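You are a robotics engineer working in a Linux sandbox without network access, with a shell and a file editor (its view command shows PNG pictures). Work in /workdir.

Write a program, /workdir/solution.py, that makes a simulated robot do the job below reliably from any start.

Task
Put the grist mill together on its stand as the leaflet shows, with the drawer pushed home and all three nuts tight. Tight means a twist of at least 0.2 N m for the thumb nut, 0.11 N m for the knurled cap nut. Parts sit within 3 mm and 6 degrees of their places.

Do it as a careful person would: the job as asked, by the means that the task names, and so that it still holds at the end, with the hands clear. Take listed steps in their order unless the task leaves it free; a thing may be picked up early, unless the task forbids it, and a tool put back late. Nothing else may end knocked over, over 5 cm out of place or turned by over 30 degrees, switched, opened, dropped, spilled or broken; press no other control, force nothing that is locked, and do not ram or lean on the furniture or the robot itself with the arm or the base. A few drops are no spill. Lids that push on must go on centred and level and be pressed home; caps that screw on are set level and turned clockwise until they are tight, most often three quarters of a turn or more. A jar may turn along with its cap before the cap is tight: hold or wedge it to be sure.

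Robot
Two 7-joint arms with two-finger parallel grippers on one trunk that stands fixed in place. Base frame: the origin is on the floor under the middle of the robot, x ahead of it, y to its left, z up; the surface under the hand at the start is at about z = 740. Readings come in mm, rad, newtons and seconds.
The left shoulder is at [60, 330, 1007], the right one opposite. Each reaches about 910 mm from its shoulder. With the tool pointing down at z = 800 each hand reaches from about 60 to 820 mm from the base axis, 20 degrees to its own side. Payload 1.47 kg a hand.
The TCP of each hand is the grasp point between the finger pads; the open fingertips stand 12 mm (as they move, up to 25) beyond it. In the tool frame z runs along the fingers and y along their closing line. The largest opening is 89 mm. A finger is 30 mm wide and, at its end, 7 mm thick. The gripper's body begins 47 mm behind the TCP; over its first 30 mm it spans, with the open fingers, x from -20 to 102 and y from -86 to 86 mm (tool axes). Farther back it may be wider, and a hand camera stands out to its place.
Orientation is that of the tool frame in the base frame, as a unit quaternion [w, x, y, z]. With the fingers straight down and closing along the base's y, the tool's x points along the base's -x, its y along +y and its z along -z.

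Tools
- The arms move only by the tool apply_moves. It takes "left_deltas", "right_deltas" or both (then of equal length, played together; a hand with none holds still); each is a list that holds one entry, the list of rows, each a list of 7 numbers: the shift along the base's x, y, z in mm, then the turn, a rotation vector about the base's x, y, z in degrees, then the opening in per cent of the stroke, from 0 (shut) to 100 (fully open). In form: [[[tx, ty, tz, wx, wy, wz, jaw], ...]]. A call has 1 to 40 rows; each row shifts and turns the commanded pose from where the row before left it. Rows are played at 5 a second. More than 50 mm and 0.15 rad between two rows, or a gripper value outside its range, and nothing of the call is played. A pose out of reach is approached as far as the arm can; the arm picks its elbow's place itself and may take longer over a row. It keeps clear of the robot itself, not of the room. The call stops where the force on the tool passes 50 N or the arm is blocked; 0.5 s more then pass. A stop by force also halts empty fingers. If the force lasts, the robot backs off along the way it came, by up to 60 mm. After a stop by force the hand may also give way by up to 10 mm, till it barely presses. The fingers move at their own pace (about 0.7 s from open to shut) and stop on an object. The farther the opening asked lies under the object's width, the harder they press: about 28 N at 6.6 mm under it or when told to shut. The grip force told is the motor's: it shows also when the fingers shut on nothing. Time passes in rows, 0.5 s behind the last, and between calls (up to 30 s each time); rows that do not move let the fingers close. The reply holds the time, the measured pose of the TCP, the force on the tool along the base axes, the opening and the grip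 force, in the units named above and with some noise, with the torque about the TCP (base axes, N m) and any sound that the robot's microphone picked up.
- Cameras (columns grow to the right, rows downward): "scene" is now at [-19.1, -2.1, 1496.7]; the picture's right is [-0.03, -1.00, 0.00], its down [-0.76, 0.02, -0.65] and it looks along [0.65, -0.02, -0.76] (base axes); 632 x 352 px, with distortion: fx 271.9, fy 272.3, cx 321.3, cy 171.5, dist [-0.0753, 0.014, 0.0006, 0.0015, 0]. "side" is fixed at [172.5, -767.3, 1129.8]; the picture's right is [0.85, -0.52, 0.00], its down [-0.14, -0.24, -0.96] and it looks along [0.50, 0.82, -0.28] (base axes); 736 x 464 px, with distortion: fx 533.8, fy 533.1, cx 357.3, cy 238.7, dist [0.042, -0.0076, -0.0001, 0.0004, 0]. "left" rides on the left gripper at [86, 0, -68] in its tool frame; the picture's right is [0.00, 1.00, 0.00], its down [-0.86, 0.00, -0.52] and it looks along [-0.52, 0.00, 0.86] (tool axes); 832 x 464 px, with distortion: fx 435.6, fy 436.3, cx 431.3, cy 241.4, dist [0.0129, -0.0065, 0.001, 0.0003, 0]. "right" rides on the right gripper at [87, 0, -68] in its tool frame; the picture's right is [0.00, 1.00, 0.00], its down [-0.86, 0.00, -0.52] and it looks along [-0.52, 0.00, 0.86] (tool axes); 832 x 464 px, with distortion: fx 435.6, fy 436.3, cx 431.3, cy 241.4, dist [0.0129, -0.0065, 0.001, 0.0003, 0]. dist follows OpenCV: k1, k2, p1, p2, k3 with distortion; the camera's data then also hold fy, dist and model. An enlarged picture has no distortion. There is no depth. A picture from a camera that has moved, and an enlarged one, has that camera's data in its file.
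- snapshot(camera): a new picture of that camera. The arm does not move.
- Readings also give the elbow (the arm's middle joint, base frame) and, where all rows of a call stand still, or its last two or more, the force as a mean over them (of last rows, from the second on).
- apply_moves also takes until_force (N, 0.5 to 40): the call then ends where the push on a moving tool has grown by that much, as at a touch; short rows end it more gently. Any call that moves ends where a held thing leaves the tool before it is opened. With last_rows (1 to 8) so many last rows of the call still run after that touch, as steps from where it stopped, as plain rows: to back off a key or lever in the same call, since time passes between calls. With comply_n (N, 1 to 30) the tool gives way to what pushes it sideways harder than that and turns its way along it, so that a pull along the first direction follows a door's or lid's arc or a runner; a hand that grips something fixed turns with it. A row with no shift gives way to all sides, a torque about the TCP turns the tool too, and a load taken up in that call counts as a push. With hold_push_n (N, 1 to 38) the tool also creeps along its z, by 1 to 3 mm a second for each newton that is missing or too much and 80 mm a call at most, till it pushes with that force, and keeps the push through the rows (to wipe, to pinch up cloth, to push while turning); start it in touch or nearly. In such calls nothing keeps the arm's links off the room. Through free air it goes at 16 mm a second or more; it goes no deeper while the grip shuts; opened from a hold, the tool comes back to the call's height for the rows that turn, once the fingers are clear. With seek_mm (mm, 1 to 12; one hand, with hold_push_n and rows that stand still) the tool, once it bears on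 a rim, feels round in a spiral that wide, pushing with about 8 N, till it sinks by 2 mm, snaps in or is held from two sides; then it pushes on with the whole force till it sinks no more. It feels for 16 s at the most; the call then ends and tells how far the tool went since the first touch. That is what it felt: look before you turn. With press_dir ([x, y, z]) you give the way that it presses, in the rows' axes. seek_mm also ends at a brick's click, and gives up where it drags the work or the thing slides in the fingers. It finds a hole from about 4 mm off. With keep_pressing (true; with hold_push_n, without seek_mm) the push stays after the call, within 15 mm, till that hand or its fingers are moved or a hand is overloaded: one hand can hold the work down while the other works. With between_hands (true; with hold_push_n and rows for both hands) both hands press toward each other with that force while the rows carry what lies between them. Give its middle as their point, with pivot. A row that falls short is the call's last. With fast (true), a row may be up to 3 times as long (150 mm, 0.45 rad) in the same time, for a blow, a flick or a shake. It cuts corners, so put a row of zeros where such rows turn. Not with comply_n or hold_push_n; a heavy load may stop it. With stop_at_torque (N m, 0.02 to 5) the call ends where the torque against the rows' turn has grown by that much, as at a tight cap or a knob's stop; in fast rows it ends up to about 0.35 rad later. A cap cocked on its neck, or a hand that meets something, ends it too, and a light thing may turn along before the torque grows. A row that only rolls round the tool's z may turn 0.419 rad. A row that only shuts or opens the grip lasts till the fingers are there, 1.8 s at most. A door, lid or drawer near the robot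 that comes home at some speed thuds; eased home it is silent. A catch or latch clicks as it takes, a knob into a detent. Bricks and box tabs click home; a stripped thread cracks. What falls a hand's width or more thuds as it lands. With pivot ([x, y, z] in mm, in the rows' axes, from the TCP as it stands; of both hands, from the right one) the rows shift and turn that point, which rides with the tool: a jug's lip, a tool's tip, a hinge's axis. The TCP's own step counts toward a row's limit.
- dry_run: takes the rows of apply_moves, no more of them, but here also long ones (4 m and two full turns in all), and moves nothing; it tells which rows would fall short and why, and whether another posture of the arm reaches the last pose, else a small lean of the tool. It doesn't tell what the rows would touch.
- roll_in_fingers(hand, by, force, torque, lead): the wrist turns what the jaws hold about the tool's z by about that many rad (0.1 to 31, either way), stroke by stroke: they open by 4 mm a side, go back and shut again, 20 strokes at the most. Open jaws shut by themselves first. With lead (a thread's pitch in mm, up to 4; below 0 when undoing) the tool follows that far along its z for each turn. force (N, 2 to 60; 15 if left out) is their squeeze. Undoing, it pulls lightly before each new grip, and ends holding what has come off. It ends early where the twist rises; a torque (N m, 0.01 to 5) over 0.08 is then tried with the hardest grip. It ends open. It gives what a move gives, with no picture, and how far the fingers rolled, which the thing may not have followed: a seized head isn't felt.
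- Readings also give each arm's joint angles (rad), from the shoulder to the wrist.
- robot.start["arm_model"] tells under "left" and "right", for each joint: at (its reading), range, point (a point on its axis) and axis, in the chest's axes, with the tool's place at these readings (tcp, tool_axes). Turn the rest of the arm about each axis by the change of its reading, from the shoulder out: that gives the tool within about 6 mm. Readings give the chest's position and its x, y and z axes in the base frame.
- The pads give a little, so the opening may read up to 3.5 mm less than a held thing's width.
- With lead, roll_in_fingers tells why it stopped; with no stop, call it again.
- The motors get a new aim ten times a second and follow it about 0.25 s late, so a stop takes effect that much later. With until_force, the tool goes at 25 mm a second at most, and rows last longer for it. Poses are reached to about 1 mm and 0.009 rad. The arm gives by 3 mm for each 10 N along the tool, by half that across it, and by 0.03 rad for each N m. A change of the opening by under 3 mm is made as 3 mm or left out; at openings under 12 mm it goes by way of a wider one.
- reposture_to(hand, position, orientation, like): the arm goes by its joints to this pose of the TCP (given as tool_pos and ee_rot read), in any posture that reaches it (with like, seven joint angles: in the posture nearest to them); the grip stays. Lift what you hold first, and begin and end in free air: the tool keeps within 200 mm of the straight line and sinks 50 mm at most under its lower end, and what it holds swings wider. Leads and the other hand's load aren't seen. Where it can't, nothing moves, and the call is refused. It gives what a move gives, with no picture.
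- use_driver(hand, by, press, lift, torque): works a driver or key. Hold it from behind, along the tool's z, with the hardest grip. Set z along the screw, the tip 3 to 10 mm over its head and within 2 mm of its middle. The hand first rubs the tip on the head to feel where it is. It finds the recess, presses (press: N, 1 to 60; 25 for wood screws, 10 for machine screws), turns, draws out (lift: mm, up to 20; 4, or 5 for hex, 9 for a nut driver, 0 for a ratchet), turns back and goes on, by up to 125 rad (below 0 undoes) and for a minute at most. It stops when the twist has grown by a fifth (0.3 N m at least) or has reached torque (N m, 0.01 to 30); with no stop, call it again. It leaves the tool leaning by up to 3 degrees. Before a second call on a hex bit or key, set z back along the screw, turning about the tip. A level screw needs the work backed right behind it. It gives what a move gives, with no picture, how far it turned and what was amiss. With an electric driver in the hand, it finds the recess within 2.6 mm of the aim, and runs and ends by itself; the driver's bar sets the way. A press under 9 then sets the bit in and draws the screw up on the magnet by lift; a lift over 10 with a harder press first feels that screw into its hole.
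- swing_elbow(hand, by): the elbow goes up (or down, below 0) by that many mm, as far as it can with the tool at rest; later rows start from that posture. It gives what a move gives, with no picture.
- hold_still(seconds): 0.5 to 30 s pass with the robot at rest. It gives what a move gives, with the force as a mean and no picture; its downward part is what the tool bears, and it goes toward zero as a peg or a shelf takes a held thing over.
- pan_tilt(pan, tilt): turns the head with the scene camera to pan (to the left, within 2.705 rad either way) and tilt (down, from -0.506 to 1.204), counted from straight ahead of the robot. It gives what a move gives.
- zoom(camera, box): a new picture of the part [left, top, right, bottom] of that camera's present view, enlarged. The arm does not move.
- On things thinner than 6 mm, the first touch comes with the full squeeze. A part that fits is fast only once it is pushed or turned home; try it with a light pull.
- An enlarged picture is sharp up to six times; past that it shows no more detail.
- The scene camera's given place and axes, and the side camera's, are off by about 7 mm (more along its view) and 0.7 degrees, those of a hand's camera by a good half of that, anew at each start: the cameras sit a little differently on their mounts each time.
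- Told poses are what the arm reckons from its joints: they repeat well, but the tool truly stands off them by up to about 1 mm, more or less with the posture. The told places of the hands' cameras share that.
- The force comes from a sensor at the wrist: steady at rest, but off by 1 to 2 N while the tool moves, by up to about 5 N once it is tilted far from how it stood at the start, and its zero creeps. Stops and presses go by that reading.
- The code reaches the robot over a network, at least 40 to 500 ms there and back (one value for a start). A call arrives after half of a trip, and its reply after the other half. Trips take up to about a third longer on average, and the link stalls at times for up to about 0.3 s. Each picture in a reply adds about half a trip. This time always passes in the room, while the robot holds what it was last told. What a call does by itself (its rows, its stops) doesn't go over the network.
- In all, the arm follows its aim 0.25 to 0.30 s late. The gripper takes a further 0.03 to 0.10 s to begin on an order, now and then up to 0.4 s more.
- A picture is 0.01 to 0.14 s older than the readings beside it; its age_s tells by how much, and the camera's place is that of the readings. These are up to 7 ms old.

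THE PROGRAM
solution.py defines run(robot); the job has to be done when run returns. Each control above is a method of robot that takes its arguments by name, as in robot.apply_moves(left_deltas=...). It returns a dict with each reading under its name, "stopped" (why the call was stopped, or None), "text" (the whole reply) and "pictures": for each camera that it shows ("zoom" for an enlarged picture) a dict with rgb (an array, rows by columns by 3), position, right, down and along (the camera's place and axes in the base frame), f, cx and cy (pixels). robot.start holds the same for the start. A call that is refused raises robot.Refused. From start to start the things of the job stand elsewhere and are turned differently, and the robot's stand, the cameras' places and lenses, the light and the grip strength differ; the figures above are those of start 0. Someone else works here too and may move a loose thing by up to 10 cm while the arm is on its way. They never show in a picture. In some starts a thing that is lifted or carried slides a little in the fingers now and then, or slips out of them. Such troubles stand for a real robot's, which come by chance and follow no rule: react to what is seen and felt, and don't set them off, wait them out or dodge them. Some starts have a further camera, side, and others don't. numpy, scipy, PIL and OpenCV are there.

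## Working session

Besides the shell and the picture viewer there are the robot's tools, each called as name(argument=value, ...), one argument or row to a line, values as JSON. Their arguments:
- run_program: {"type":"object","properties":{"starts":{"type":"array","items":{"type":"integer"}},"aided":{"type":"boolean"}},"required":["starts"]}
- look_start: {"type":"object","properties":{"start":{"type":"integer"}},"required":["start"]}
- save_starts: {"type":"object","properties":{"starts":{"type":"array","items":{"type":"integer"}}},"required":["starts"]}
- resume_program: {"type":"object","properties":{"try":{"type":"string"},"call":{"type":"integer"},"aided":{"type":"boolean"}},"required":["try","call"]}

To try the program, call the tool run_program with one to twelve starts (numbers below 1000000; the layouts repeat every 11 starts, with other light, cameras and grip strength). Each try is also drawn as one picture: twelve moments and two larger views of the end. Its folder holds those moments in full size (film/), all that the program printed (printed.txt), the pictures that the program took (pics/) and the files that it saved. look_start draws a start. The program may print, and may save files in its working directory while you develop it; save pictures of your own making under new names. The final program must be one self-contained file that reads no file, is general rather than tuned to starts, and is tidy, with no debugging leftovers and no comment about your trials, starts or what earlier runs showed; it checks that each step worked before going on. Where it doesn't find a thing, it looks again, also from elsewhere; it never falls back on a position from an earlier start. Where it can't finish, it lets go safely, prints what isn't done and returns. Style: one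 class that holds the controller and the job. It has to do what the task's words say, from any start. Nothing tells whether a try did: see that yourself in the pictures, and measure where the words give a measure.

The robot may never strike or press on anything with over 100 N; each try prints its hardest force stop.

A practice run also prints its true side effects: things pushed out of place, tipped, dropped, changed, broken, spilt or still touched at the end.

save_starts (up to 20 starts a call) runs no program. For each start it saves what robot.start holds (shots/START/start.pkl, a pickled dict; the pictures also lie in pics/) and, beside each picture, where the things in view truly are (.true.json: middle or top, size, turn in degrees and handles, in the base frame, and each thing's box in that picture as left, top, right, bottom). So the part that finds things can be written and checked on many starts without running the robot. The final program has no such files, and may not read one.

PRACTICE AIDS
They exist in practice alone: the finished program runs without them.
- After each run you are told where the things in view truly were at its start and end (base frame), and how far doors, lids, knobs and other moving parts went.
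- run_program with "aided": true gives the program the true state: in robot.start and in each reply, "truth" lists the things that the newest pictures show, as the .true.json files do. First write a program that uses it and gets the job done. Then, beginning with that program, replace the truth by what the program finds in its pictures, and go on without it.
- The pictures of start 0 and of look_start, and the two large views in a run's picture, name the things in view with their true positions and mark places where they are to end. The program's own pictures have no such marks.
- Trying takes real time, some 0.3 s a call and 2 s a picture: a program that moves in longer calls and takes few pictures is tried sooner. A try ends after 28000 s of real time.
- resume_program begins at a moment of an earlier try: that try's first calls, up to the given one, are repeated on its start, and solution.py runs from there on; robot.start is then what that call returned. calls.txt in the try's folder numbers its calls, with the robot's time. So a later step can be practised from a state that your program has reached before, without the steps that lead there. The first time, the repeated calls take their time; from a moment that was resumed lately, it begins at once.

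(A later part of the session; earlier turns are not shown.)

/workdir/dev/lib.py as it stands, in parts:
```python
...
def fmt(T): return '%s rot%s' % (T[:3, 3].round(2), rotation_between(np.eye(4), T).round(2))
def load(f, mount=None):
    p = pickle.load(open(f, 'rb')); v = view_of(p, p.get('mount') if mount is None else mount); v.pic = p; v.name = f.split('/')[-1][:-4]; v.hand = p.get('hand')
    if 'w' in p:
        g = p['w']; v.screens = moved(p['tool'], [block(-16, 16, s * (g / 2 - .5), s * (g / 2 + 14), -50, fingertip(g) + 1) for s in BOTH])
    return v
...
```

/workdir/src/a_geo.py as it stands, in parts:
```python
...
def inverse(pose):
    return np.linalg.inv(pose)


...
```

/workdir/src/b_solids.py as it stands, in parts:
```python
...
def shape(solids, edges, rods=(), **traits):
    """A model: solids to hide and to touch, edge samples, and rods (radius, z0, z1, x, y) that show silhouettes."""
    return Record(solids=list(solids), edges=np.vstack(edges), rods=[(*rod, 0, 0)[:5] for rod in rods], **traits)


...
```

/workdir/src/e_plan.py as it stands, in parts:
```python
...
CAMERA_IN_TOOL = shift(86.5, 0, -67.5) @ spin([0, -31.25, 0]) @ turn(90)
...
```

View /workdir/v/a.png

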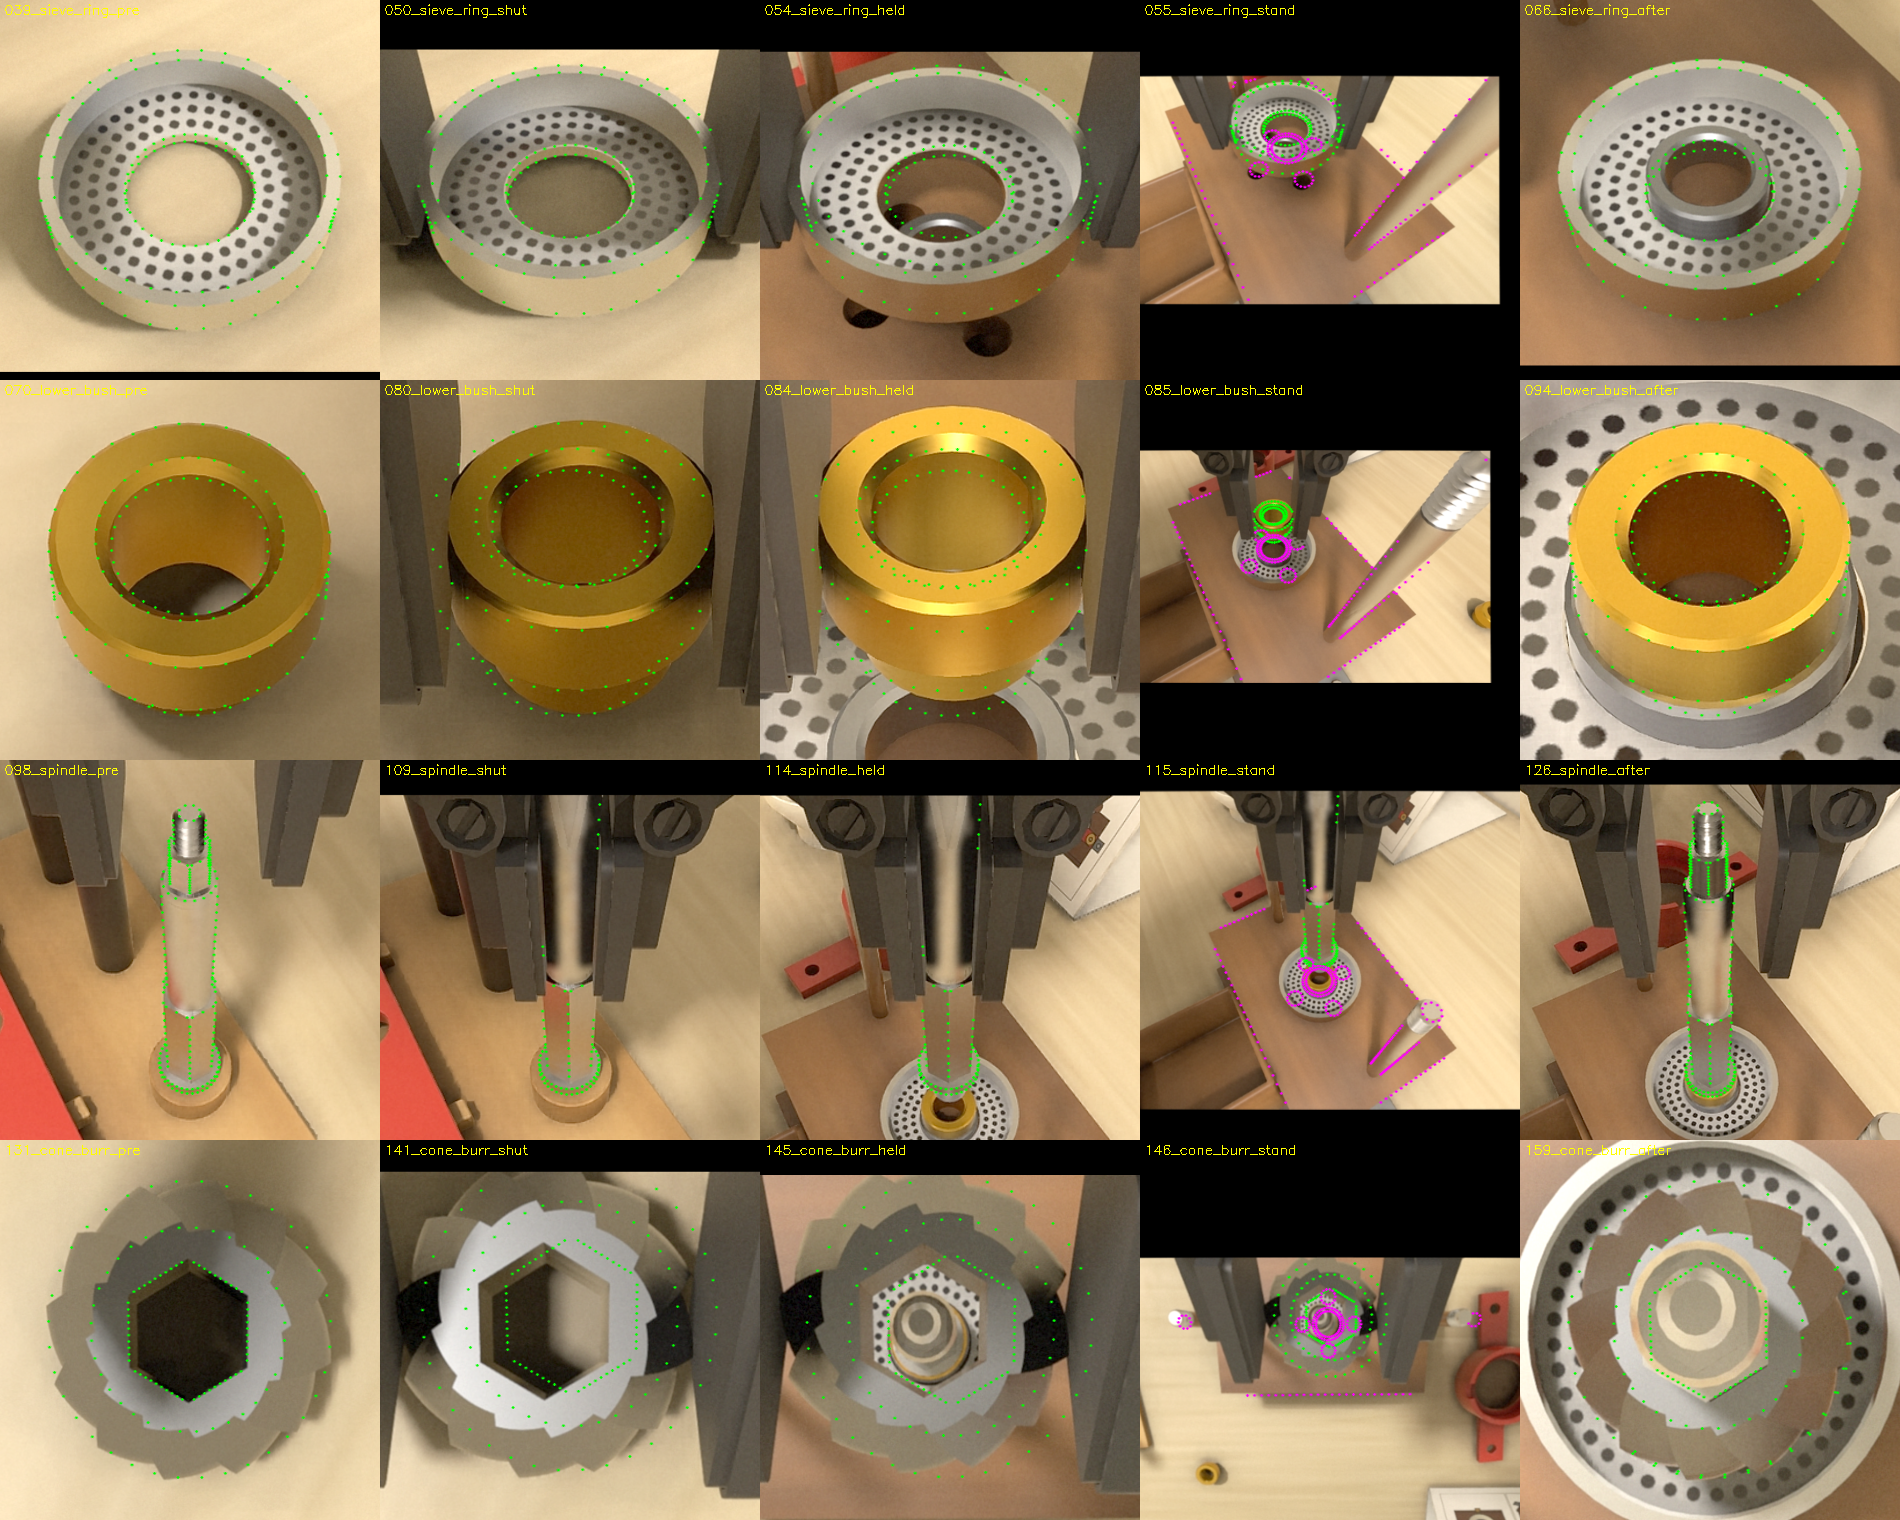

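```bash
cd /workdir; cat > /tmp/v.py <<'E'
exec(open('/workdir/dev/lib.py').read())
for f in sorted(glob.glob('runs/009_start0/*.pkl')):
    v=load(f); p=v.pic
    d=inverse(CAMERA_IN_TOOL)@inverse(p['tool'])@v.told
    print(v.name,v.hand,fmt(d),'f %.0f cx %.1f cy %.1f'%(p['f'],p['cx'],p['cy']),p['rgb'].shape[:2],'toolz',p['tool'][:3,2],'toolx',p['tool'][:3,0])
E
python3 /tmp/v.py
```

```text
004_drawer_pre left [-0.66  1.6  -0.34] rot[0.04 0.03 0.1 ] f 531 cx 343.5 cy 191.2 (461, 832) toolz [-0.  0. -1.] toolx [-0.35  0.94  0.  ]
015_drawer_shut left [-0.99  1.41 -0.02] rot[ 0.14  0.03 -0.03] f 436 cx 430.1 cy 239.0 (461, 832) toolz [ 0.  0. -1.] toolx [-0.35  0.94 -0.  ]
023_drawer_held left [-0.87 -0.11 -0.78] rot[ 0.16 -0.05 -0.05] f 436 cx 430.1 cy 239.0 (461, 832) toolz [ 0.    0.01 -1.  ] toolx [-1.  0.  0.]
024_drawer_stand left [-0.66 -0.15 -0.91] rot[ 0.19 -0.02 -0.04] f 436 cx 431.3 cy 241.4 (464, 832) toolz [ 0.    0.01 -1.  ] toolx [-1.  0.  0.]
035_drawer_after left [-1.62  0.24 -0.9 ] rot[ 0.07 -0.    0.03] f 436 cx 431.3 cy 241.4 (464, 832) toolz [ 0.01 -0.   -1.  ] toolx [-1.   -0.   -0.01]
039_sieve_ring_pre left [-1.39  1.05 -0.42] rot[ 0.11 -0.1   0.11] f 1011 cx 418.0 cy 228.0 (461, 832) toolz [ 0. -0. -1.] toolx [-0.87  0.5  -0.  ]
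050_sieve_ring_shut left [-1.58  0.66 -0.18] rot[ 0.1   0.03 -0.1 ] f 693 cx 417.3 cy 108.5 (461, 832) toolz [ 0.  0. -1.] toolx [-0.86  0.5   0.  ]
054_sieve_ring_held left [-0.11 -0.42 -1.6 ] rot[ 0.11  0.01 -0.02] f 693 cx 417.3 cy 108.5 (461, 832) toolz [-0. -0. -1.] toolx [-0.5  -0.87  0.  ]
055_sieve_ring_stand left [-0.11 -0.42 -1.6 ] rot[ 0.11  0.01 -0.02] f 436 cx 431.3 cy 241.4 (464, 832) toolz [-0. -0. -1.] toolx [-0.5  -0.87  0.  ]
066_sieve_ring_after left [-0.42 -0.5  -1.54] rot[ 0.15 -0.14  0.01] f 800 cx 426.6 cy 97.8 (461, 832) toolz [-0.    0.01 -1.  ] toolx [-0.5  -0.86 -0.01]
070_lower_bush_pre right [-0.03  0.74  0.66] rot[ 0.3  -0.11  0.01] f 1970 cx 403.7 cy 327.0 (461, 832) toolz [-0. -0. -1.] toolx [ 0.87 -0.49 -0.  ]
080_lower_bush_shut right [-0.69 -0.27  0.3 ] rot[ 0.21 -0.01  0.06] f 1409 cx 410.6 cy -8.3 (461, 832) toolz [ 0. -0. -1.] toolx [ 0.86 -0.5   0.  ]
084_lower_bush_held right [0.13 0.55 0.11] rot[ 0.11 -0.09  0.  ] f 1409 cx 410.6 cy -8.3 (461, 832) toolz [-0.  0. -1.] toolx [-0.5  -0.87 -0.  ]
085_lower_bush_stand right [0.17 0.43 0.04] rot[ 0.13 -0.08  0.01] f 436 cx 431.3 cy 241.4 (464, 832) toolz [-0.  0. -1.] toolx [-0.5  -0.87 -0.  ]
094_lower_bush_after right [0.09 0.45 0.58] rot[ 0.04 -0.08  0.04] f 1663 cx 420.9 cy 146.2 (461, 832) toolz [-0.01 -0.   -1.  ] toolx [-0.5  -0.86  0.  ]
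098_spindle_pre right [-0.32  0.46  0.64] rot[ 0.13 -0.04 -0.05] f 546 cx 416.5 cy 261.6 (461, 832) toolz [-0.  0. -1.] toolx [-0.41 -0.91 -0.  ]
109_spindle_shut right [-0.34  0.51  0.54] rot[ 0.21  0.01 -0.09] f 436 cx 430.1 cy 239.0 (461, 832) toolz [-0.01  0.   -1.  ] toolx [-0.4  -0.91  0.  ]
114_spindle_held right [0.18 0.3  0.84] rot[ 0.09 -0.16 -0.04] f 436 cx 430.1 cy 239.0 (461, 832) toolz [-0.  0. -1.] toolx [-0.5  -0.87  0.  ]
115_spindle_stand right [0.18 0.3  0.84] rot[ 0.06 -0.18 -0.05] f 436 cx 431.3 cy 241.4 (464, 832) toolz [-0.  0. -1.] toolx [-0.5  -0.87  0.  ]
126_spindle_after right [0.06 1.36 0.41] rot[ 0.11 -0.03 -0.1 ] f 460 cx 417.7 cy 226.9 (461, 832) toolz [-0.01  0.   -1.  ] toolx [-0.5  -0.86  0.  ]
131_cone_burr_pre left [ 1.15 -0.4  -0.54] rot[ 0.21 -0.01 -0.  ] f 1325 cx 420.0 cy -201.1 (461, 832) toolz [ 0.35 -0.65 -0.67] toolx [ 0.32 -0.59  0.74]
141_cone_burr_shut left [ 1.49 -0.71 -0.45] rot[ 0.22 -0.03  0.06] f 873 cx 415.7 cy 16.9 (461, 832) toolz [ 0.35 -0.66 -0.67] toolx [ 0.31 -0.59  0.75]
145_cone_burr_held left [ 1.4   0.45 -0.94] rot[0.08 0.06 0.05] f 873 cx 416.8 cy 16.9 (461, 832) toolz [ 0.74 -0.   -0.67] toolx [ 0.67 -0.    0.74]
146_cone_burr_stand left [ 1.4   0.42 -1.03] rot[0.09 0.06 0.05] f 436 cx 431.3 cy 241.4 (464, 832) toolz [ 0.74 -0.   -0.67] toolx [ 0.67 -0.    0.74]
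159_cone_burr_after left [ 1.    0.24 -0.96] rot[ 0.27  0.1  -0.05] f 1870 cx 400.1 cy -366.3 (461, 832) toolz [ 0.74  0.   -0.67] toolx [ 0.67 -0.01  0.74]
162_feed_worm_pre left [ 0.55  1.13 -0.93] rot[0.03 0.   0.03] f 1554 cx 418.9 cy -272.3 (461, 832) toolz [ 0.59  0.46 -0.67] toolx [0.53 0.41 0.74]
173_feed_worm_shut left [ 0.73  1.48 -0.76] rot[ 0.19  0.04 -0.09] f 1046 cx 416.8 cy -49.2 (461, 832) toolz [ 0.58  0.46 -0.67] toolx [0.53 0.41 0.74]
```

```bash
cd /workdir; ls; ls src dev runs; wc -l src/* dev/*.py; cat src/a_geo.py src/b_solids.py
```

```text
dev
pics
runs
shots
solution.py
src
start0
v
dev:
base.py
base2.py
build.sh
cal0.pkl
exp1.py
exp2.py
geo.py
kin.py
lib.py
m1.py
m2.py
mont.py
ortho.py
tools.py
vis.py
wrap.py

runs:
002_start0
003_start0
004_start0
005_start0
006_start0
007_start0
007_start1
007_start10
007_start2
007_start3
007_start4
007_start5
007_start6
007_start7
007_start8
007_start9
009_start0

src:
a_geo.py
b_solids.py
c_models.py
d_vision.py
e_plan.py
g_mill.py
  120 src/a_geo.py
   95 src/b_solids.py
  137 src/c_models.py
  162 src/d_vision.py
  100 src/e_plan.py
  204 src/g_mill.py
   61 dev/base.py
   33 dev/base2.py
   10 dev/exp1.py
  110 dev/exp2.py
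  118 dev/geo.py
   25 dev/kin.py
   32 dev/lib.py
   21 dev/m1.py
   46 dev/m2.py
   17 dev/mont.py
   18 dev/ortho.py
   82 dev/tools.py
  182 dev/vis.py
   31 dev/wrap.py
 1604 total
import functools
import itertools
import math
from types import SimpleNamespace as Record

import cv2
import numpy as np
from scipy.spatial.transform import Rotation

SIDES = {"left": 1, "right": -1}


# ---------------------------------------------------------------- poses (4 x 4, mm, degrees)

def shift(x=0.0, y=0.0, z=0.0):
    pose = np.eye(4)
    pose[:3, 3] = x, y, z
    return pose


def spin(vector):
    pose = np.eye(4)
    pose[:3, :3] = cv2.Rodrigues(np.radians(np.array(vector, float)))[0]
    return pose


def turn(yaw):
    return spin([0, 0, yaw])


def upright(x, y, z, yaw=0.0):
    return shift(x, y, z) @ turn(yaw)


def inverse(pose):
    return np.linalg.inv(pose)


def carry(pose, points):
    return np.asarray(points, float) @ pose[:3, :3].T + pose[:3, 3]


def yaw_of(pose):
    return math.degrees(math.atan2(pose[1, 0], pose[0, 0]))


def wrap(angle, period=360.0):
    return (angle + period / 2) % period - period / 2


def rotation_between(a, b):
    return Rotation.from_matrix(b[:3, :3] @ a[:3, :3].T).as_rotvec(degrees=True)


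def hand_down(yaw=0.0, lean=0.0):
    """Fingers down, the camera looking along yaw; a positive lean lowers the camera."""
    return turn(yaw) @ spin([0, 180 - lean, 0])


# ---------------------------------------------------------------- arm kinematics

def arm_from(model, start):
    chest = np.array(start["chest axes"], float).T
    origin = np.array(start["chest position"], float)
    axes = np.array(model["axis"]) @ chest.T
    tool = shift(*(chest @ model["tcp"] + origin))
    tool[:3, :3] = Rotation.from_matrix(chest @ np.array(model["tool_axes"]).T).as_matrix()
    return Record(at=np.array(model["at"]), range=np.array(model["range"]), tool=tool,
                  points=np.array(model["point"]) @ chest.T + origin,
                  axes=axes / np.linalg.norm(axes, axis=1)[:, None])


def forward(arm, joints):
    """Tool poses, joint points and joint axes for rows of joint angles."""
    joints = np.atleast_2d(joints)
    frame = np.tile(np.eye(4), (len(joints), 1, 1))
    points, axes = [], []
    for angle, point, axis in zip((joints - arm.at).T, arm.points, arm.axes):
        points.append(frame[:, :3, :3] @ point + frame[:, :3, 3])
        axes.append(frame[:, :3, :3] @ axis)
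        skew = np.cross(np.eye(3), axis)
        link = np.tile(np.eye(4), (len(joints), 1, 1))
        link[:, :3, :3] += np.sin(angle)[:, None, None] * skew + (1 - np.cos(angle))[:, None, None] * (skew @ skew)
        link[:, :3, 3] = point - link[:, :3, :3] @ point
        frame = frame @ link
    return frame @ arm.tool, np.stack(points, 1), np.stack(axes, 1)


def solve(arm, poses, seeds, rounds=30):
    """Joint angles near the seeds for each pose, and whether they reach it. The wrist roll is left unbounded."""
    joints = np.array(seeds, float)
    for _ in range(rounds):
        tools, points, axes = forward(arm, joints)
        twist = Rotation.from_matrix(poses[:, :3, :3] @ tools[:, :3, :3].transpose(0, 2, 1)).as_rotvec()
        error = np.hstack([(poses[:, :3, 3] - tools[:, :3, 3]) / 300, twist])
        reached = np.abs(error).max(1) < 1e-3
        if reached.all():
            break
        jacobian = np.concatenate([np.cross(axes, tools[:, None, :3, 3] - points) / 300, axes], 2)
        gram = jacobian.transpose(0, 2, 1) @ jacobian + 1e-3 * np.eye(6)
        step = (jacobian @ np.linalg.solve(gram, error[..., None]))[..., 0]
        joints += step * np.minimum(1, 0.4 / (np.abs(step).max(1, keepdims=True) + 1e-9))
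        joints[:, :6] = np.clip(joints[:, :6], arm.range[:6, 0] + 0.1, arm.range[:6, 1] - 0.1)
    return joints, reached


def postures(arm, poses, swivel=0.0):
    """Elbow-up joint angles for each pose, and whether they reach it."""
    poses = np.asarray(poses).reshape(-1, 4, 4)
    wrists = poses[:, :3, 3] - 200 * poses[:, :3, 2] - arm.points[0]
    rest = forward(arm, [0, 0, 0, 2, 0, 1.2, 0])[1][0, 4] - arm.points[0]
    bearing = np.arctan2(wrists[:, 1], wrists[:, 0]) - math.atan2(rest[1], rest[0])
    seeds = np.tile([0, 0.1, swivel, 2, 0, 1.0, 0], (len(poses), 1))
    seeds[:, 0] = np.radians(wrap(np.degrees(bearing))) * arm.axes[0, 2] - swivel * np.sign(arm.axes[0, 2] * arm.axes[2, 2])
    tools, _, axes = forward(arm, seeds)
    across = np.cross(tools[:, :3, 1], poses[:, :3, 1])
    seeds[:, 6] = np.arctan2((across * axes[:, 6]).sum(1), (tools[:, :3, 1] * poses[:, :3, 1]).sum(1))
    joints, reached = solve(arm, poses, seeds)
    joints[:, 6] = wrap(joints[:, 6], 2 * math.pi)
    return joints, reached


# ---------------------------------------------------------------- solids and outlines

def block(x0, x1, y0, y1, z0, z1):
    return Record(pose=shift((x0 + x1) / 2, (y0 + y1) / 2, (z0 + z1) / 2), radii=None,
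                  half=np.abs([x1 - x0, y1 - y0, z1 - z0]) / 2)


def tube(z0, z1, outer, inner=0.0, x=0.0, y=0.0):
    """An upright tube; outer and inner are radii, or pairs of radii (foot, top)."""
    radii = np.array([np.broadcast_to(outer, 2), np.broadcast_to(inner, 2)], float)
    return Record(pose=shift(x, y, (z0 + z1) / 2), radii=radii,
                  half=np.array([radii.max(), radii.max(), (z1 - z0) / 2]))


def moved(pose, solids):
    return [Record(pose=pose @ s.pose, radii=s.radii, half=s.half) for s in solids]


def distance(solids, points):
    """Signed distance from each point to the nearest solid."""
    nearest = np.full(points.shape[:-1], 1e3)
    for solid in solids:
        x, y, z = np.moveaxis((points - solid.pose[:3, 3]) @ solid.pose[:3, :3], -1, 0)
        if solid.radii is None:
            excess = [np.abs(x) - solid.half[0], np.abs(y) - solid.half[1]]
        else:
            radius, share = np.hypot(x, y), np.clip(z / solid.half[2] / 2 + 0.5, 0, 1)
            outer, inner = (low + (high - low) * share for low, high in solid.radii)
            excess = [np.maximum(radius - outer, np.where(inner > 0, inner - radius, -1e3))]
        nearest = np.minimum(nearest, np.maximum.reduce(excess + [np.abs(z) - solid.half[2]]))
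    return nearest


def skin(solids, spacing):
    """Points all over the solids' surfaces."""
    points = []
    for solid in solids:
        ticks = [np.linspace(-half, half, math.ceil(2 * half / spacing) + 1) for half in solid.half]
        if solid.radii is None:
            grid = np.stack(np.meshgrid(*ticks), -1).reshape(-1, 3)
            local = grid[(np.abs(grid) > solid.half - 1e-6).any(1)]
        else:
            local = np.vstack([circle(radius, z, count=max(12, 3 * len(ticks[0])))[:, :3]
                               for radius, z in zip(np.linspace(*solid.radii[0], len(ticks[2])), ticks[2])])
        points.append(carry(solid.pose, local))
    return np.vstack(points)


def circle(radius, z, x=0.0, y=0.0, count=36, arc=(0, 360)):
    """Edge samples, each a point and its tangent."""
    angle = np.radians(arc[0] + (np.arange(count) + 0.5) * (arc[1] - arc[0]) / count)
    cos, sin, zero = np.cos(angle), np.sin(angle), 0 * angle
    return np.stack([x + radius * cos, y + radius * sin, z + zero, -sin, cos, zero], 1)


def lines(corners, count=12, closed=False):
    corners = np.array(corners, float)
    ends = np.roll(corners, -1, 0) if closed else corners[1:]
    share = np.linspace(0.1, 0.9, count)[:, None]
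    return np.vstack([np.hstack([a + share * (b - a), np.tile((b - a) / np.linalg.norm(b - a), (count, 1))])
                      for a, b in zip(corners, ends)])


def oblong(x0, x1, y0, y1, z, count=16):
    return lines([(x0, y0, z), (x1, y0, z), (x1, y1, z), (x0, y1, z)], count, True)


def hexagon(flats, z, phase=0.0):
    angle = np.radians(phase + 60 * np.arange(6))
    radius = flats / math.sqrt(3)
    return np.stack([radius * np.cos(angle), radius * np.sin(angle), z + 0 * angle], 1)


def hex_prism(flats, z0, z1):
    return np.vstack([lines(ends, 10) for ends in zip(hexagon(flats, z0), hexagon(flats, z1))]
                     + [lines(hexagon(flats, z1), 3, True)])


def shape(solids, edges, rods=(), **traits):
    """A model: solids to hide and to touch, edge samples, and rods (radius, z0, z1, x, y) that show silhouettes."""
    return Record(solids=list(solids), edges=np.vstack(edges), rods=[(*rod, 0, 0)[:5] for rod in rods], **traits)


def outline(model, eye):
    """The model's edge samples and the silhouettes of its rods, for an eye given in the model's frame."""
    samples = [model.edges]
    for radius, z0, z1, x, y in model.rods:
        bearing = math.atan2(eye[1] - y, eye[0] - x)
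        spread = math.acos(radius / max(radius, math.hypot(eye[0] - x, eye[1] - y)))
        for angle in (bearing - spread, bearing + spread) if spread else ():
            foot = x + radius * math.cos(angle), y + radius * math.sin(angle)
            samples.append(lines([(*foot, z0), (*foot, z1)], int(5 + (z1 - z0) / 5)))
    return np.vstack(samples)
```

```bash
cd /workdir; cat src/c_models.py src/d_vision.py
```

```text
# ---------------------------------------------------------------- the parts, each with its origin under its axis

def grips(width, floor, height, yaws=(0,), places=((0, 0),)):
    """Ways to pinch a part: the fingertips stay above floor and bear on it at about the given height."""
    return [Record(width=width, floor=floor, point=(x, y, height), yaw=yaw) for x, y in places for yaw in yaws]


BOTH = (1, -1)
STUD = 66.0
HEX_YAWS = (0, 15, 30, 45)
ALL_YAWS = range(0, 180, 15)

STAND = shape(
    [block(-54, 54, -82, 82, -8, 0), block(-68, 54, -81, 81, -58, -50), tube(0, 8, 12, 8.2)]
    + [block(-52, 52, s * 43.4, s * 79.5, -50, -8) for s in BOTH] + [tube(0, 112, 4, 0, 0, s * STUD) for s in BOTH],
    [oblong(-54, 54, -82, 82, 0, 24), circle(11.4, 8), circle(9.1, 8)]
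    + [circle(5.35, 0, 19.5 * x, 19.5 * y, 14) for x, y in ((1, 0), (-1, 0), (0, 1), (0, -1))]
    + [circle(2.9, 113, 0, s * STUD, 10) for s in BOTH],
    [(3.95, 3, 99, 0, s * STUD) for s in BOTH], colour="brown", period=360)

DRAWER = shape(
    [block(-47.5, 47.5, s * 39.3, s * 42.2, 0, 39.6) for s in BOTH]
    + [block(s * 44.5, s * 47.5, -42, 42, 0, 39.6) for s in BOTH] + [block(-47, 47, -42, 42, 0, 3)]
    + moved(shift(-47.5, 0, 22) @ spin([0, -90, 0]), [tube(0, 19.5, 8.9)]),
    [oblong(-47.5, 47.5, -42.2, 42.2, 39.6), oblong(-44.3, 44.5, -39.3, 39.3, 39.6), oblong(-47.5, 47.5, -42.2, 42.2, 0),
     lines([(-56.6, 8.9, 22), (-65, 8.9, 22), (-65, -8.9, 22), (-56.6, -8.9, 22)], 6)],
    colour="brown", period=360, grips=grips(3, 20, 30, (0, 180), [(-25, 40.7), (-25, -40.7)]))

SIEVE = shape(
    [tube(0, 10.5, 28, 25.5), tube(0, 2.6, 28, 12.65)],
    [circle(28, 10.5), circle(25.5, 10.5), circle(12.65, 2.6), circle(12.65, 0), circle(28, 0)], [(28, 0, 10.5)],
    colour="grey", period=0, grips=grips(56, 1.3, 6))

BUSH = shape(
    [tube(8, 15.3, 10.95, 6.2), tube(0, 8, 7.85, 6.2), tube(14.8, 16, 10.35, (6.2, 7.3))],
    [circle(10.95, 15.3), circle(7.3, 16), circle(6.1, 14.8), circle(10.95, 8), circle(7.85, 0.5)],
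    [(10.95, 8, 15), (7.85, 1, 8)], colour="brass", period=0, grips=grips(21.9, 9.3, 12.3))

SPINDLE = shape(
    [tube(0, 15, 6), tube(15, 19, 10), tube(19, 67, 7.2), tube(67, 117, 6), tube(117, 126.4, 4.1), tube(126.4, 136, 3)],
    [circle(10, 19), circle(10, 15), circle(5.7, 116.6, count=18), circle(2, 136, count=8),
     hex_prism(14, 19, 67), hex_prism(8, 117, 126.4)], [(6, 1, 15), (6, 67, 116), (3, 127, 135)],
    colour="grey", period=60, grips=grips(12, 70, 88, HEX_YAWS))

CONE = shape(
    [tube(0, 7, 18.6, 7), tube(7, 22, (18.6, 11.8), 7)],
    [lines(hexagon(14.45, 22), 10, True), circle(11.8, 22), circle(18.8, 6), circle(18.8, 0)], [(18.9, 0, 6)],
    colour="grey", period=60, grips=grips(37.6, 1.0, 4, HEX_YAWS))

WORM = shape(
    [tube(0, 24, 10.5, 7), tube(1, 16, 13.5, 7)],
    [lines(hexagon(14.45, 23.8), 10, True), circle(10.5, 23.8), circle(13.9, 16.5)],
    colour="grey", period=60, grips=grips(27.8, 2, 12, HEX_YAWS))

HOUSING = shape(
    [tube(0, 35.9, 33.3, 28.7), tube(19, 23, 33, 22.9)] + [block(s * 31, s * 79.6, -12, 12, 0, 7) for s in BOTH],
    [circle(radius, 35.9, count=22, arc=(start + 13, start + 167)) for radius in (33.3, 28.7) for start in (90, 270)]
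    + [circle(22.9, 23), circle(33.3, 0)] + [circle(4.2, 7, s * STUD, 0, 16) for s in BOTH]
    + [lines([(s * 33, 12, z), (s * 79.6, 12, z), (s * 79.6, -12, z), (s * 33, -12, z)]) for s in BOTH for z in (0, 7)],
    [(33.3, 8, 26)], colour="red", period=180, grips=grips(66.6, 9, 20, ALL_YAWS))

RING = shape(
    [tube(0, 22, 28.45, (19, 24.9))] + [block(-5.4, 5.4, s * 27, s * 33, 5.9, 12.2) for s in BOTH],
    [circle(28.45, 22), circle(24.9, 22), circle(28.45, 0)]
    + [lines([(-5.4, s * 28, z), (-5.4, s * 33, z), (5.4, s * 33, z), (5.4, s * 28, z)], 6)
       for s in BOTH for z in (5.9, 12.2)],
    [(28.45, 0, 22)], colour="grey", period=180, grips=grips(56.9, 13.3, 17.5, ALL_YAWS))

HOPPER = shape(
    [tube(0, 10, 32, 29.15), tube(10, 36, (32, 49), (29.15, 47.4)), tube(36, 47, 49, 47.4)],
    [circle(49, 47, count=48), circle(47.4, 47, count=48), circle(32, 0), circle(29.15, 0), circle(49, 36)],
    [(49, 36, 47), (32, 0, 10)], colour="cream", period=0, grips=grips(4, 38, 42.5, (0, 180), [(0, 47)]))

SLEEVE = shape(
    [tube(0, 83.6, 8, 4.5)], [circle(8, 83.1, count=24), circle(4.5, 82.6, count=24), circle(8, 0, count=24)],
    [(8, 0, 83)], colour="black", period=0, grips=grips(16, 62, 73))

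BAR = shape(
    [block(-80, 80, -14, 14, 0, 7.7)],
    [oblong(-79.9, 79.9, -13.9, 13.9, z) for z in (0, 7.7)] + [circle(8.4, 7.7, count=24)]
    + [circle(4.5, 7.7, s * STUD, 0, 16) for s in BOTH],
    colour="red", period=180, grips=grips(28, 0.5, 4))

NUT = shape(
    [tube(4, 13, 13, 4.1), tube(0, 4, 9.9, 4.1)],
    [circle(12.8, 13), circle(4.1, 13, count=24), circle(13.3, 3.9), circle(9.9, 0)], [(13.35, 4, 12), (9.9, 0, 4)],
    colour="brass", period=0, grips=grips(26.6, 3, 8))

CRANK = shape(
    [tube(0, 9, 11, 4), block(8, 76.6, -7, 7, 1.5, 7), tube(7, 23, (7, 10), 0, 70), tube(23, 37, 11.3, 0, 70)],
    [circle(11, 9), circle(11, 0), lines(hexagon(8.3, 9, 30), 6, True), circle(11.35, 32.1, 70)]
    + [lines([(9, 7, z), (76.6, 7, z), (76.6, -7, z), (9, -7, z)], 14) for z in (1.5, 7)],
    [(11, 0, 9), (11.35, 23, 32, 70, 0)], colour="grey", period=360, grips=grips(14, 1.0, 4.2, (0, 180), [(31, 0)]))

CAP = shape(
    [tube(3.6, 13.7, 10.6), tube(0, 3.6, 7.85)],
    [circle(10.4, 13.7), circle(11, 3.6), circle(7.85, 0)], [(11, 3.6, 12.7), (7.85, 0, 3.6)],
    colour="brass", period=0, grips=grips(22, 3, 8))

TABLE = 740.0
STAND_HEIGHT = 58.0

# The room as it lies round the stand: the side wall, the leaning leaflet and the next bench's things.
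WALL = 560.0
FURNITURE = ([block(135 + 12 * step, 330, 95, WALL, -58, -28 + 30 * step) for step in range(7)]
             + [block(-170, 150, -900, -487, -58, 0), block(150, 400, -900, -590, -58, 170),
                block(400, 450, -900, WALL, -58, 190)])
RACK = [block(-90, 90, -28, 83, 0, 8), tube(8, 23, 14, 0, 50, 56)] + [block(x - 3, x + 3, -19, 19, 8, 16) for x in (-40, 40)]


def step(name, kind, seat, free, snug, short=(0, 0, 0)):
    """A part's seat on the stand, how far above it the part comes free and begins to fit snugly,
    and how far short of it the hand lets go."""
    return Record(name=name, kind=kind, seat=seat, free=free, snug=snug, short=shift(*short))


LEAFLET = [
    step("drawer", DRAWER, upright(-4.5, 0, -50), 0, 0, (-48, 0, 0)),
    step("sieve ring", SIEVE, upright(0, 0, 0), 8, 8),
    step("lower bush", BUSH, upright(0, 0, 0), 11, 8, (0, 0, 2.5)),
    step("spindle", SPINDLE, upright(0, 0, 1), 15, 15),
    step("cone burr", CONE, upright(0, 0, 20), 117, 48),
    step("feed worm", WORM, upright(0, 0, 42), 95, 26),
    step("burr housing", HOUSING, upright(0, 0, 0, 90), 137, 113),
    step("ring burr", RING, upright(0, 0, 24, 90), 113, 12),
    step("hopper", HOPPER, upright(0, 0, 36), 101, 10),
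    step("left sleeve", SLEEVE, upright(0, STUD, 7), 106, 106, (0, 0, 16)),
    step("right sleeve", SLEEVE, upright(0, -STUD, 7), 106, 106, (0, 0, 16)),
    step("bridge bar", BAR, upright(0, 0, 91, 90), 46, 22),
    step("left thumb nut", NUT, upright(0, STUD, 99), 14, 14),
    step("right thumb nut", NUT, upright(0, -STUD, 99), 14, 14),
    step("upper bush", BUSH, upright(0, 0, 91), 46, 27),
    step("crank", CRANK, upright(0, 0, 118, -30), 19, 9.5),
    step("cap nut", CAP, upright(0, 0, 127), 10, 10),
]


# ---------------------------------------------------------------- fitting models to pictures

def view_of(picture, mount=None):
    """A picture without distortion, with its camera's pose as told and as corrected by the mount."""
    told = shift(*picture["position"])
    told[:3, :3] = Rotation.from_matrix(np.stack([picture[k] for k in ("right", "down", "along")], 1)).as_matrix()
    lens = np.array([[picture["f"], 0, picture["cx"]], [0, picture.get("fy", picture["f"]), picture["cy"]], [0, 0, 1]])
    rgb = np.ascontiguousarray(picture["rgb"])
    if "dist" in picture:
        rgb = cv2.undistort(rgb, lens, np.array(picture["dist"], float))
    image = np.log(cv2.GaussianBlur(rgb.astype(np.float32), (0, 0), 0.9) + 25)
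    return Record(rgb=rgb, image=image, lens=lens, told=told, camera=told if mount is None else told @ mount,
                  screens=[], slopes={})


def project(view, points, camera=None):
    local = carry(inverse(view.camera if camera is None else camera), points) @ view.lens.T
    return local[..., :2] / np.maximum(local[..., 2:], 1.0)


def magnification(view, point):
    """Pixels per mm at a point."""
    return view.lens[0, 0] / max(30.0, (point - view.camera[:3, 3]) @ view.camera[:3, 2])


def on_plane(view, pixel, point, normal):
    """Where a pixel's ray meets the plane through a point."""
    ray = view.camera[:3, :3] @ np.linalg.solve(view.lens, [*pixel, 1.0])
    return view.camera[:3, 3] + ray * ((point - view.camera[:3, 3]) @ normal) / (ray @ normal)


def sample(image, pixels):
    flat = pixels.reshape(-1, 2).astype(np.float32)
    padded = np.resize(flat, (-(-len(flat) // 1000) * 1000, 2)).reshape(-1, 1000, 2)
    values = cv2.remap(image, padded, None, cv2.INTER_LINEAR, borderMode=cv2.BORDER_REPLICATE)
    return values.reshape(-1, image.shape[2])[:len(flat)].reshape(*pixels.shape[:-1], -1)


def hidden(solids, points, eye):
    """Which points the solids hide from the eye."""
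    rays = eye - points
    length = np.linalg.norm(rays, axis=1, keepdims=True)
    rays, blocked = rays / length, np.zeros(len(points), bool)
    for solid in solids:
        start, heading = (points - solid.pose[:3, 3]) @ solid.pose[:3, :3], rays @ solid.pose[:3, :3] + 1e-9
        crossings = np.stack([(side * solid.half - start) / heading for side in BOTH])
        enter = np.maximum(crossings.min(0).max(1), 0.8)
        leave = np.minimum(crossings.max(0).min(1), length[:, 0] - 30)
        near = np.flatnonzero((leave > enter) & ~blocked)
        steps = enter[near, None] + (leave - enter)[near, None] * np.linspace(0, 1, 24) ** 1.5
        blocked[near] = (distance([solid], points[near, None] + rays[near, None] * steps[..., None]) < -0.25).any(1)
    return blocked


def visible_edges(view, model, pose):
    """Place in the model's frame, pixel and image normal of each edge sample that the view shows."""
    eye = view.camera[:3, 3]
    samples = outline(model, carry(inverse(pose), eye))
    points = carry(pose, samples[:, :3])
    pixels = project(view, points)
    tangent = project(view, carry(pose, samples[:, :3] + 0.1 * samples[:, 3:])) - pixels
    normals = tangent[:, ::-1] * [1, -1] / (np.linalg.norm(tangent, axis=1, keepdims=True) + 1e-9)
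    shown = ((pixels > 6) & (pixels < np.array(view.image.shape[1::-1]) - 7)).all(1)
    shown[shown] = ~hidden(moved(pose, model.solids) + view.screens, points[shown], eye)
    return samples[shown, :3], pixels[shown], normals[shown]


def slopes(view, blur):
    """Each pixel's edge direction as a doubled angle, of length about one on any clear edge."""
    blur = 0.7 * 1.4 ** max(0, round(math.log(blur / 0.7, 1.4)))
    if blur not in view.slopes:
        smooth = cv2.GaussianBlur(view.image, (0, 0), blur)
        gx, gy = (cv2.Sobel(smooth, -1, dx, 1 - dx) * (blur + 0.7) / 4 for dx in (1, 0))
        xx, xy, yy = (gx * gx).sum(2), (gx * gy).sum(2), (gy * gy).sum(2)
        view.slopes[blur] = np.stack([xx - yy, 2 * xy], 2) / (xx + yy + 0.15 ** 2)[..., None]
    return view.slopes[blur]


def doubled(normals):
    return np.stack([normals[:, 0] ** 2 - normals[:, 1] ** 2, 2 * normals[:, 0] * normals[:, 1]], 1)


def search(view, model, poses, reach, normal=(0, 0, 1)):
    """The pose, slid by up to reach (mm) across the normal, whose edges agree best with the picture."""
    best = Record(pose=poses[0], score=-1.0)
    for pose in poses:
        points, pixels, normals = visible_edges(view, model, pose)
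        if len(points) < 12:
            continue
        middle = carry(pose, points.mean(0))
        stride = max(1.0, reach * magnification(view, middle) / 10)
        count = math.ceil(reach * magnification(view, middle) / stride)
        grid = np.stack(np.meshgrid(*[np.arange(-count, count + 1) * stride] * 2), -1).reshape(-1, 2)
        scores = np.einsum("gpk,pk->g", sample(slopes(view, 0.6 * stride), pixels + grid[:, None]), doubled(normals))
        if scores.max() / len(points) > best.score:
            goal = on_plane(view, project(view, middle) + grid[scores.argmax()], middle, np.array(normal))
            best = Record(pose=shift(*(goal - middle)) @ pose, score=scores.max() / len(points))
    return best.pose


def nearest_edges(view, pixels, normals, reach):
    """Offset and weight of the likeliest edge within reach (pixels) of each sample."""
    offsets = np.arange(-math.ceil(reach) - 1, math.ceil(reach) + 1.1, 0.5)
    along = normals[:, ::-1] * [1, -1]
    centres = pixels[:, None] + offsets[:, None] * normals[:, None]
    change = sum(sample(view.image, centres + (step * along + normals)[:, None])
                 - sample(view.image, centres + (step * along - normals)[:, None]) for step in (-2, 0, 2))
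    strength = np.linalg.norm(change, axis=-1) / 3
    before, middle, after = strength[:, :-2], strength[:, 1:-1], strength[:, 2:]
    peaks = np.where((middle >= before) & (middle > after), middle, 0)
    best = (np.sqrt(peaks) * np.exp(-(offsets[1:-1] / reach) ** 2)).argmax(1)
    rows = np.arange(len(pixels))
    a, b, c = before[rows, best], middle[rows, best], after[rows, best]
    found = offsets[1:-1][best] + 0.25 * np.clip((a - c) / np.minimum(a - 2 * b + c, -1e-6), -1, 1)
    return found, np.clip((peaks[rows, best] - 0.03) / 0.09, 0, 1)


def least_squares(residuals, start, weights, scale, prior):
    """Robust Gauss-Newton; prior holds each unknown's spread about zero."""
    values, prior = np.array(start, float), np.maximum(prior, 1e-4)
    for _ in range(4):
        now = residuals(values)
        jacobian = np.stack([(residuals(values + 0.01 * unit) - now) / 0.01 for unit in np.eye(len(values))], 1)
        trust = weights / (1 + (now / scale) ** 2) ** 2
        normal = jacobian.T @ (jacobian * trust[:, None]) + np.diag(prior ** -2.0)
        values -= np.linalg.solve(normal, jacobian.T @ (trust * now) + values * prior ** -2.0)
    return values


def nudge(values):
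    return shift(*values[:3]) @ spin(values[3:])


def misfit(view, match, pose, camera=None):
    """How far (mm) each matched edge sample lies beside its edge."""
    return ((project(view, carry(pose, match.points), camera) - match.pixels) * match.normals).sum(1) / match.scale


def refine(view, model, pose, spread, frame=None, reaches=(1.5, 1.0, 0.6, 0.4)):
    """Lay the model on the picture's edges, moving it about a frame by about the spread (three mm, three degrees).

    Returns the pose, the share of its edges that the picture bears out, and the matched samples.
    """
    frame = pose if frame is None else frame
    inner, values = inverse(frame) @ pose, np.zeros(6)
    for reach in reaches:
        points, pixels, normals = visible_edges(view, model, pose)
        if len(points) < 12:
            return Record(pose=pose, score=0.0, points=points)
        scale = magnification(view, carry(pose, points.mean(0)))
        span = max(2.0, reach * scale)
        offsets, weights = nearest_edges(view, pixels, normals, span)
        match = Record(points=points, pixels=pixels + offsets[:, None] * normals, normals=normals, scale=scale,
                       weights=weights * 20 / len(points) / (0.08 + 0.15 / scale) ** 2)
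        values = least_squares(lambda v: misfit(view, match, frame @ nudge(v) @ inner), values,
                               match.weights, span / scale / 2, spread)
        pose = frame @ nudge(values) @ inner
    match.pose, match.values = pose, values
    match.score = float(np.mean(weights * np.exp(-(misfit(view, match, pose) / (0.25 + 0.7 / scale)) ** 2)))
    return match
```

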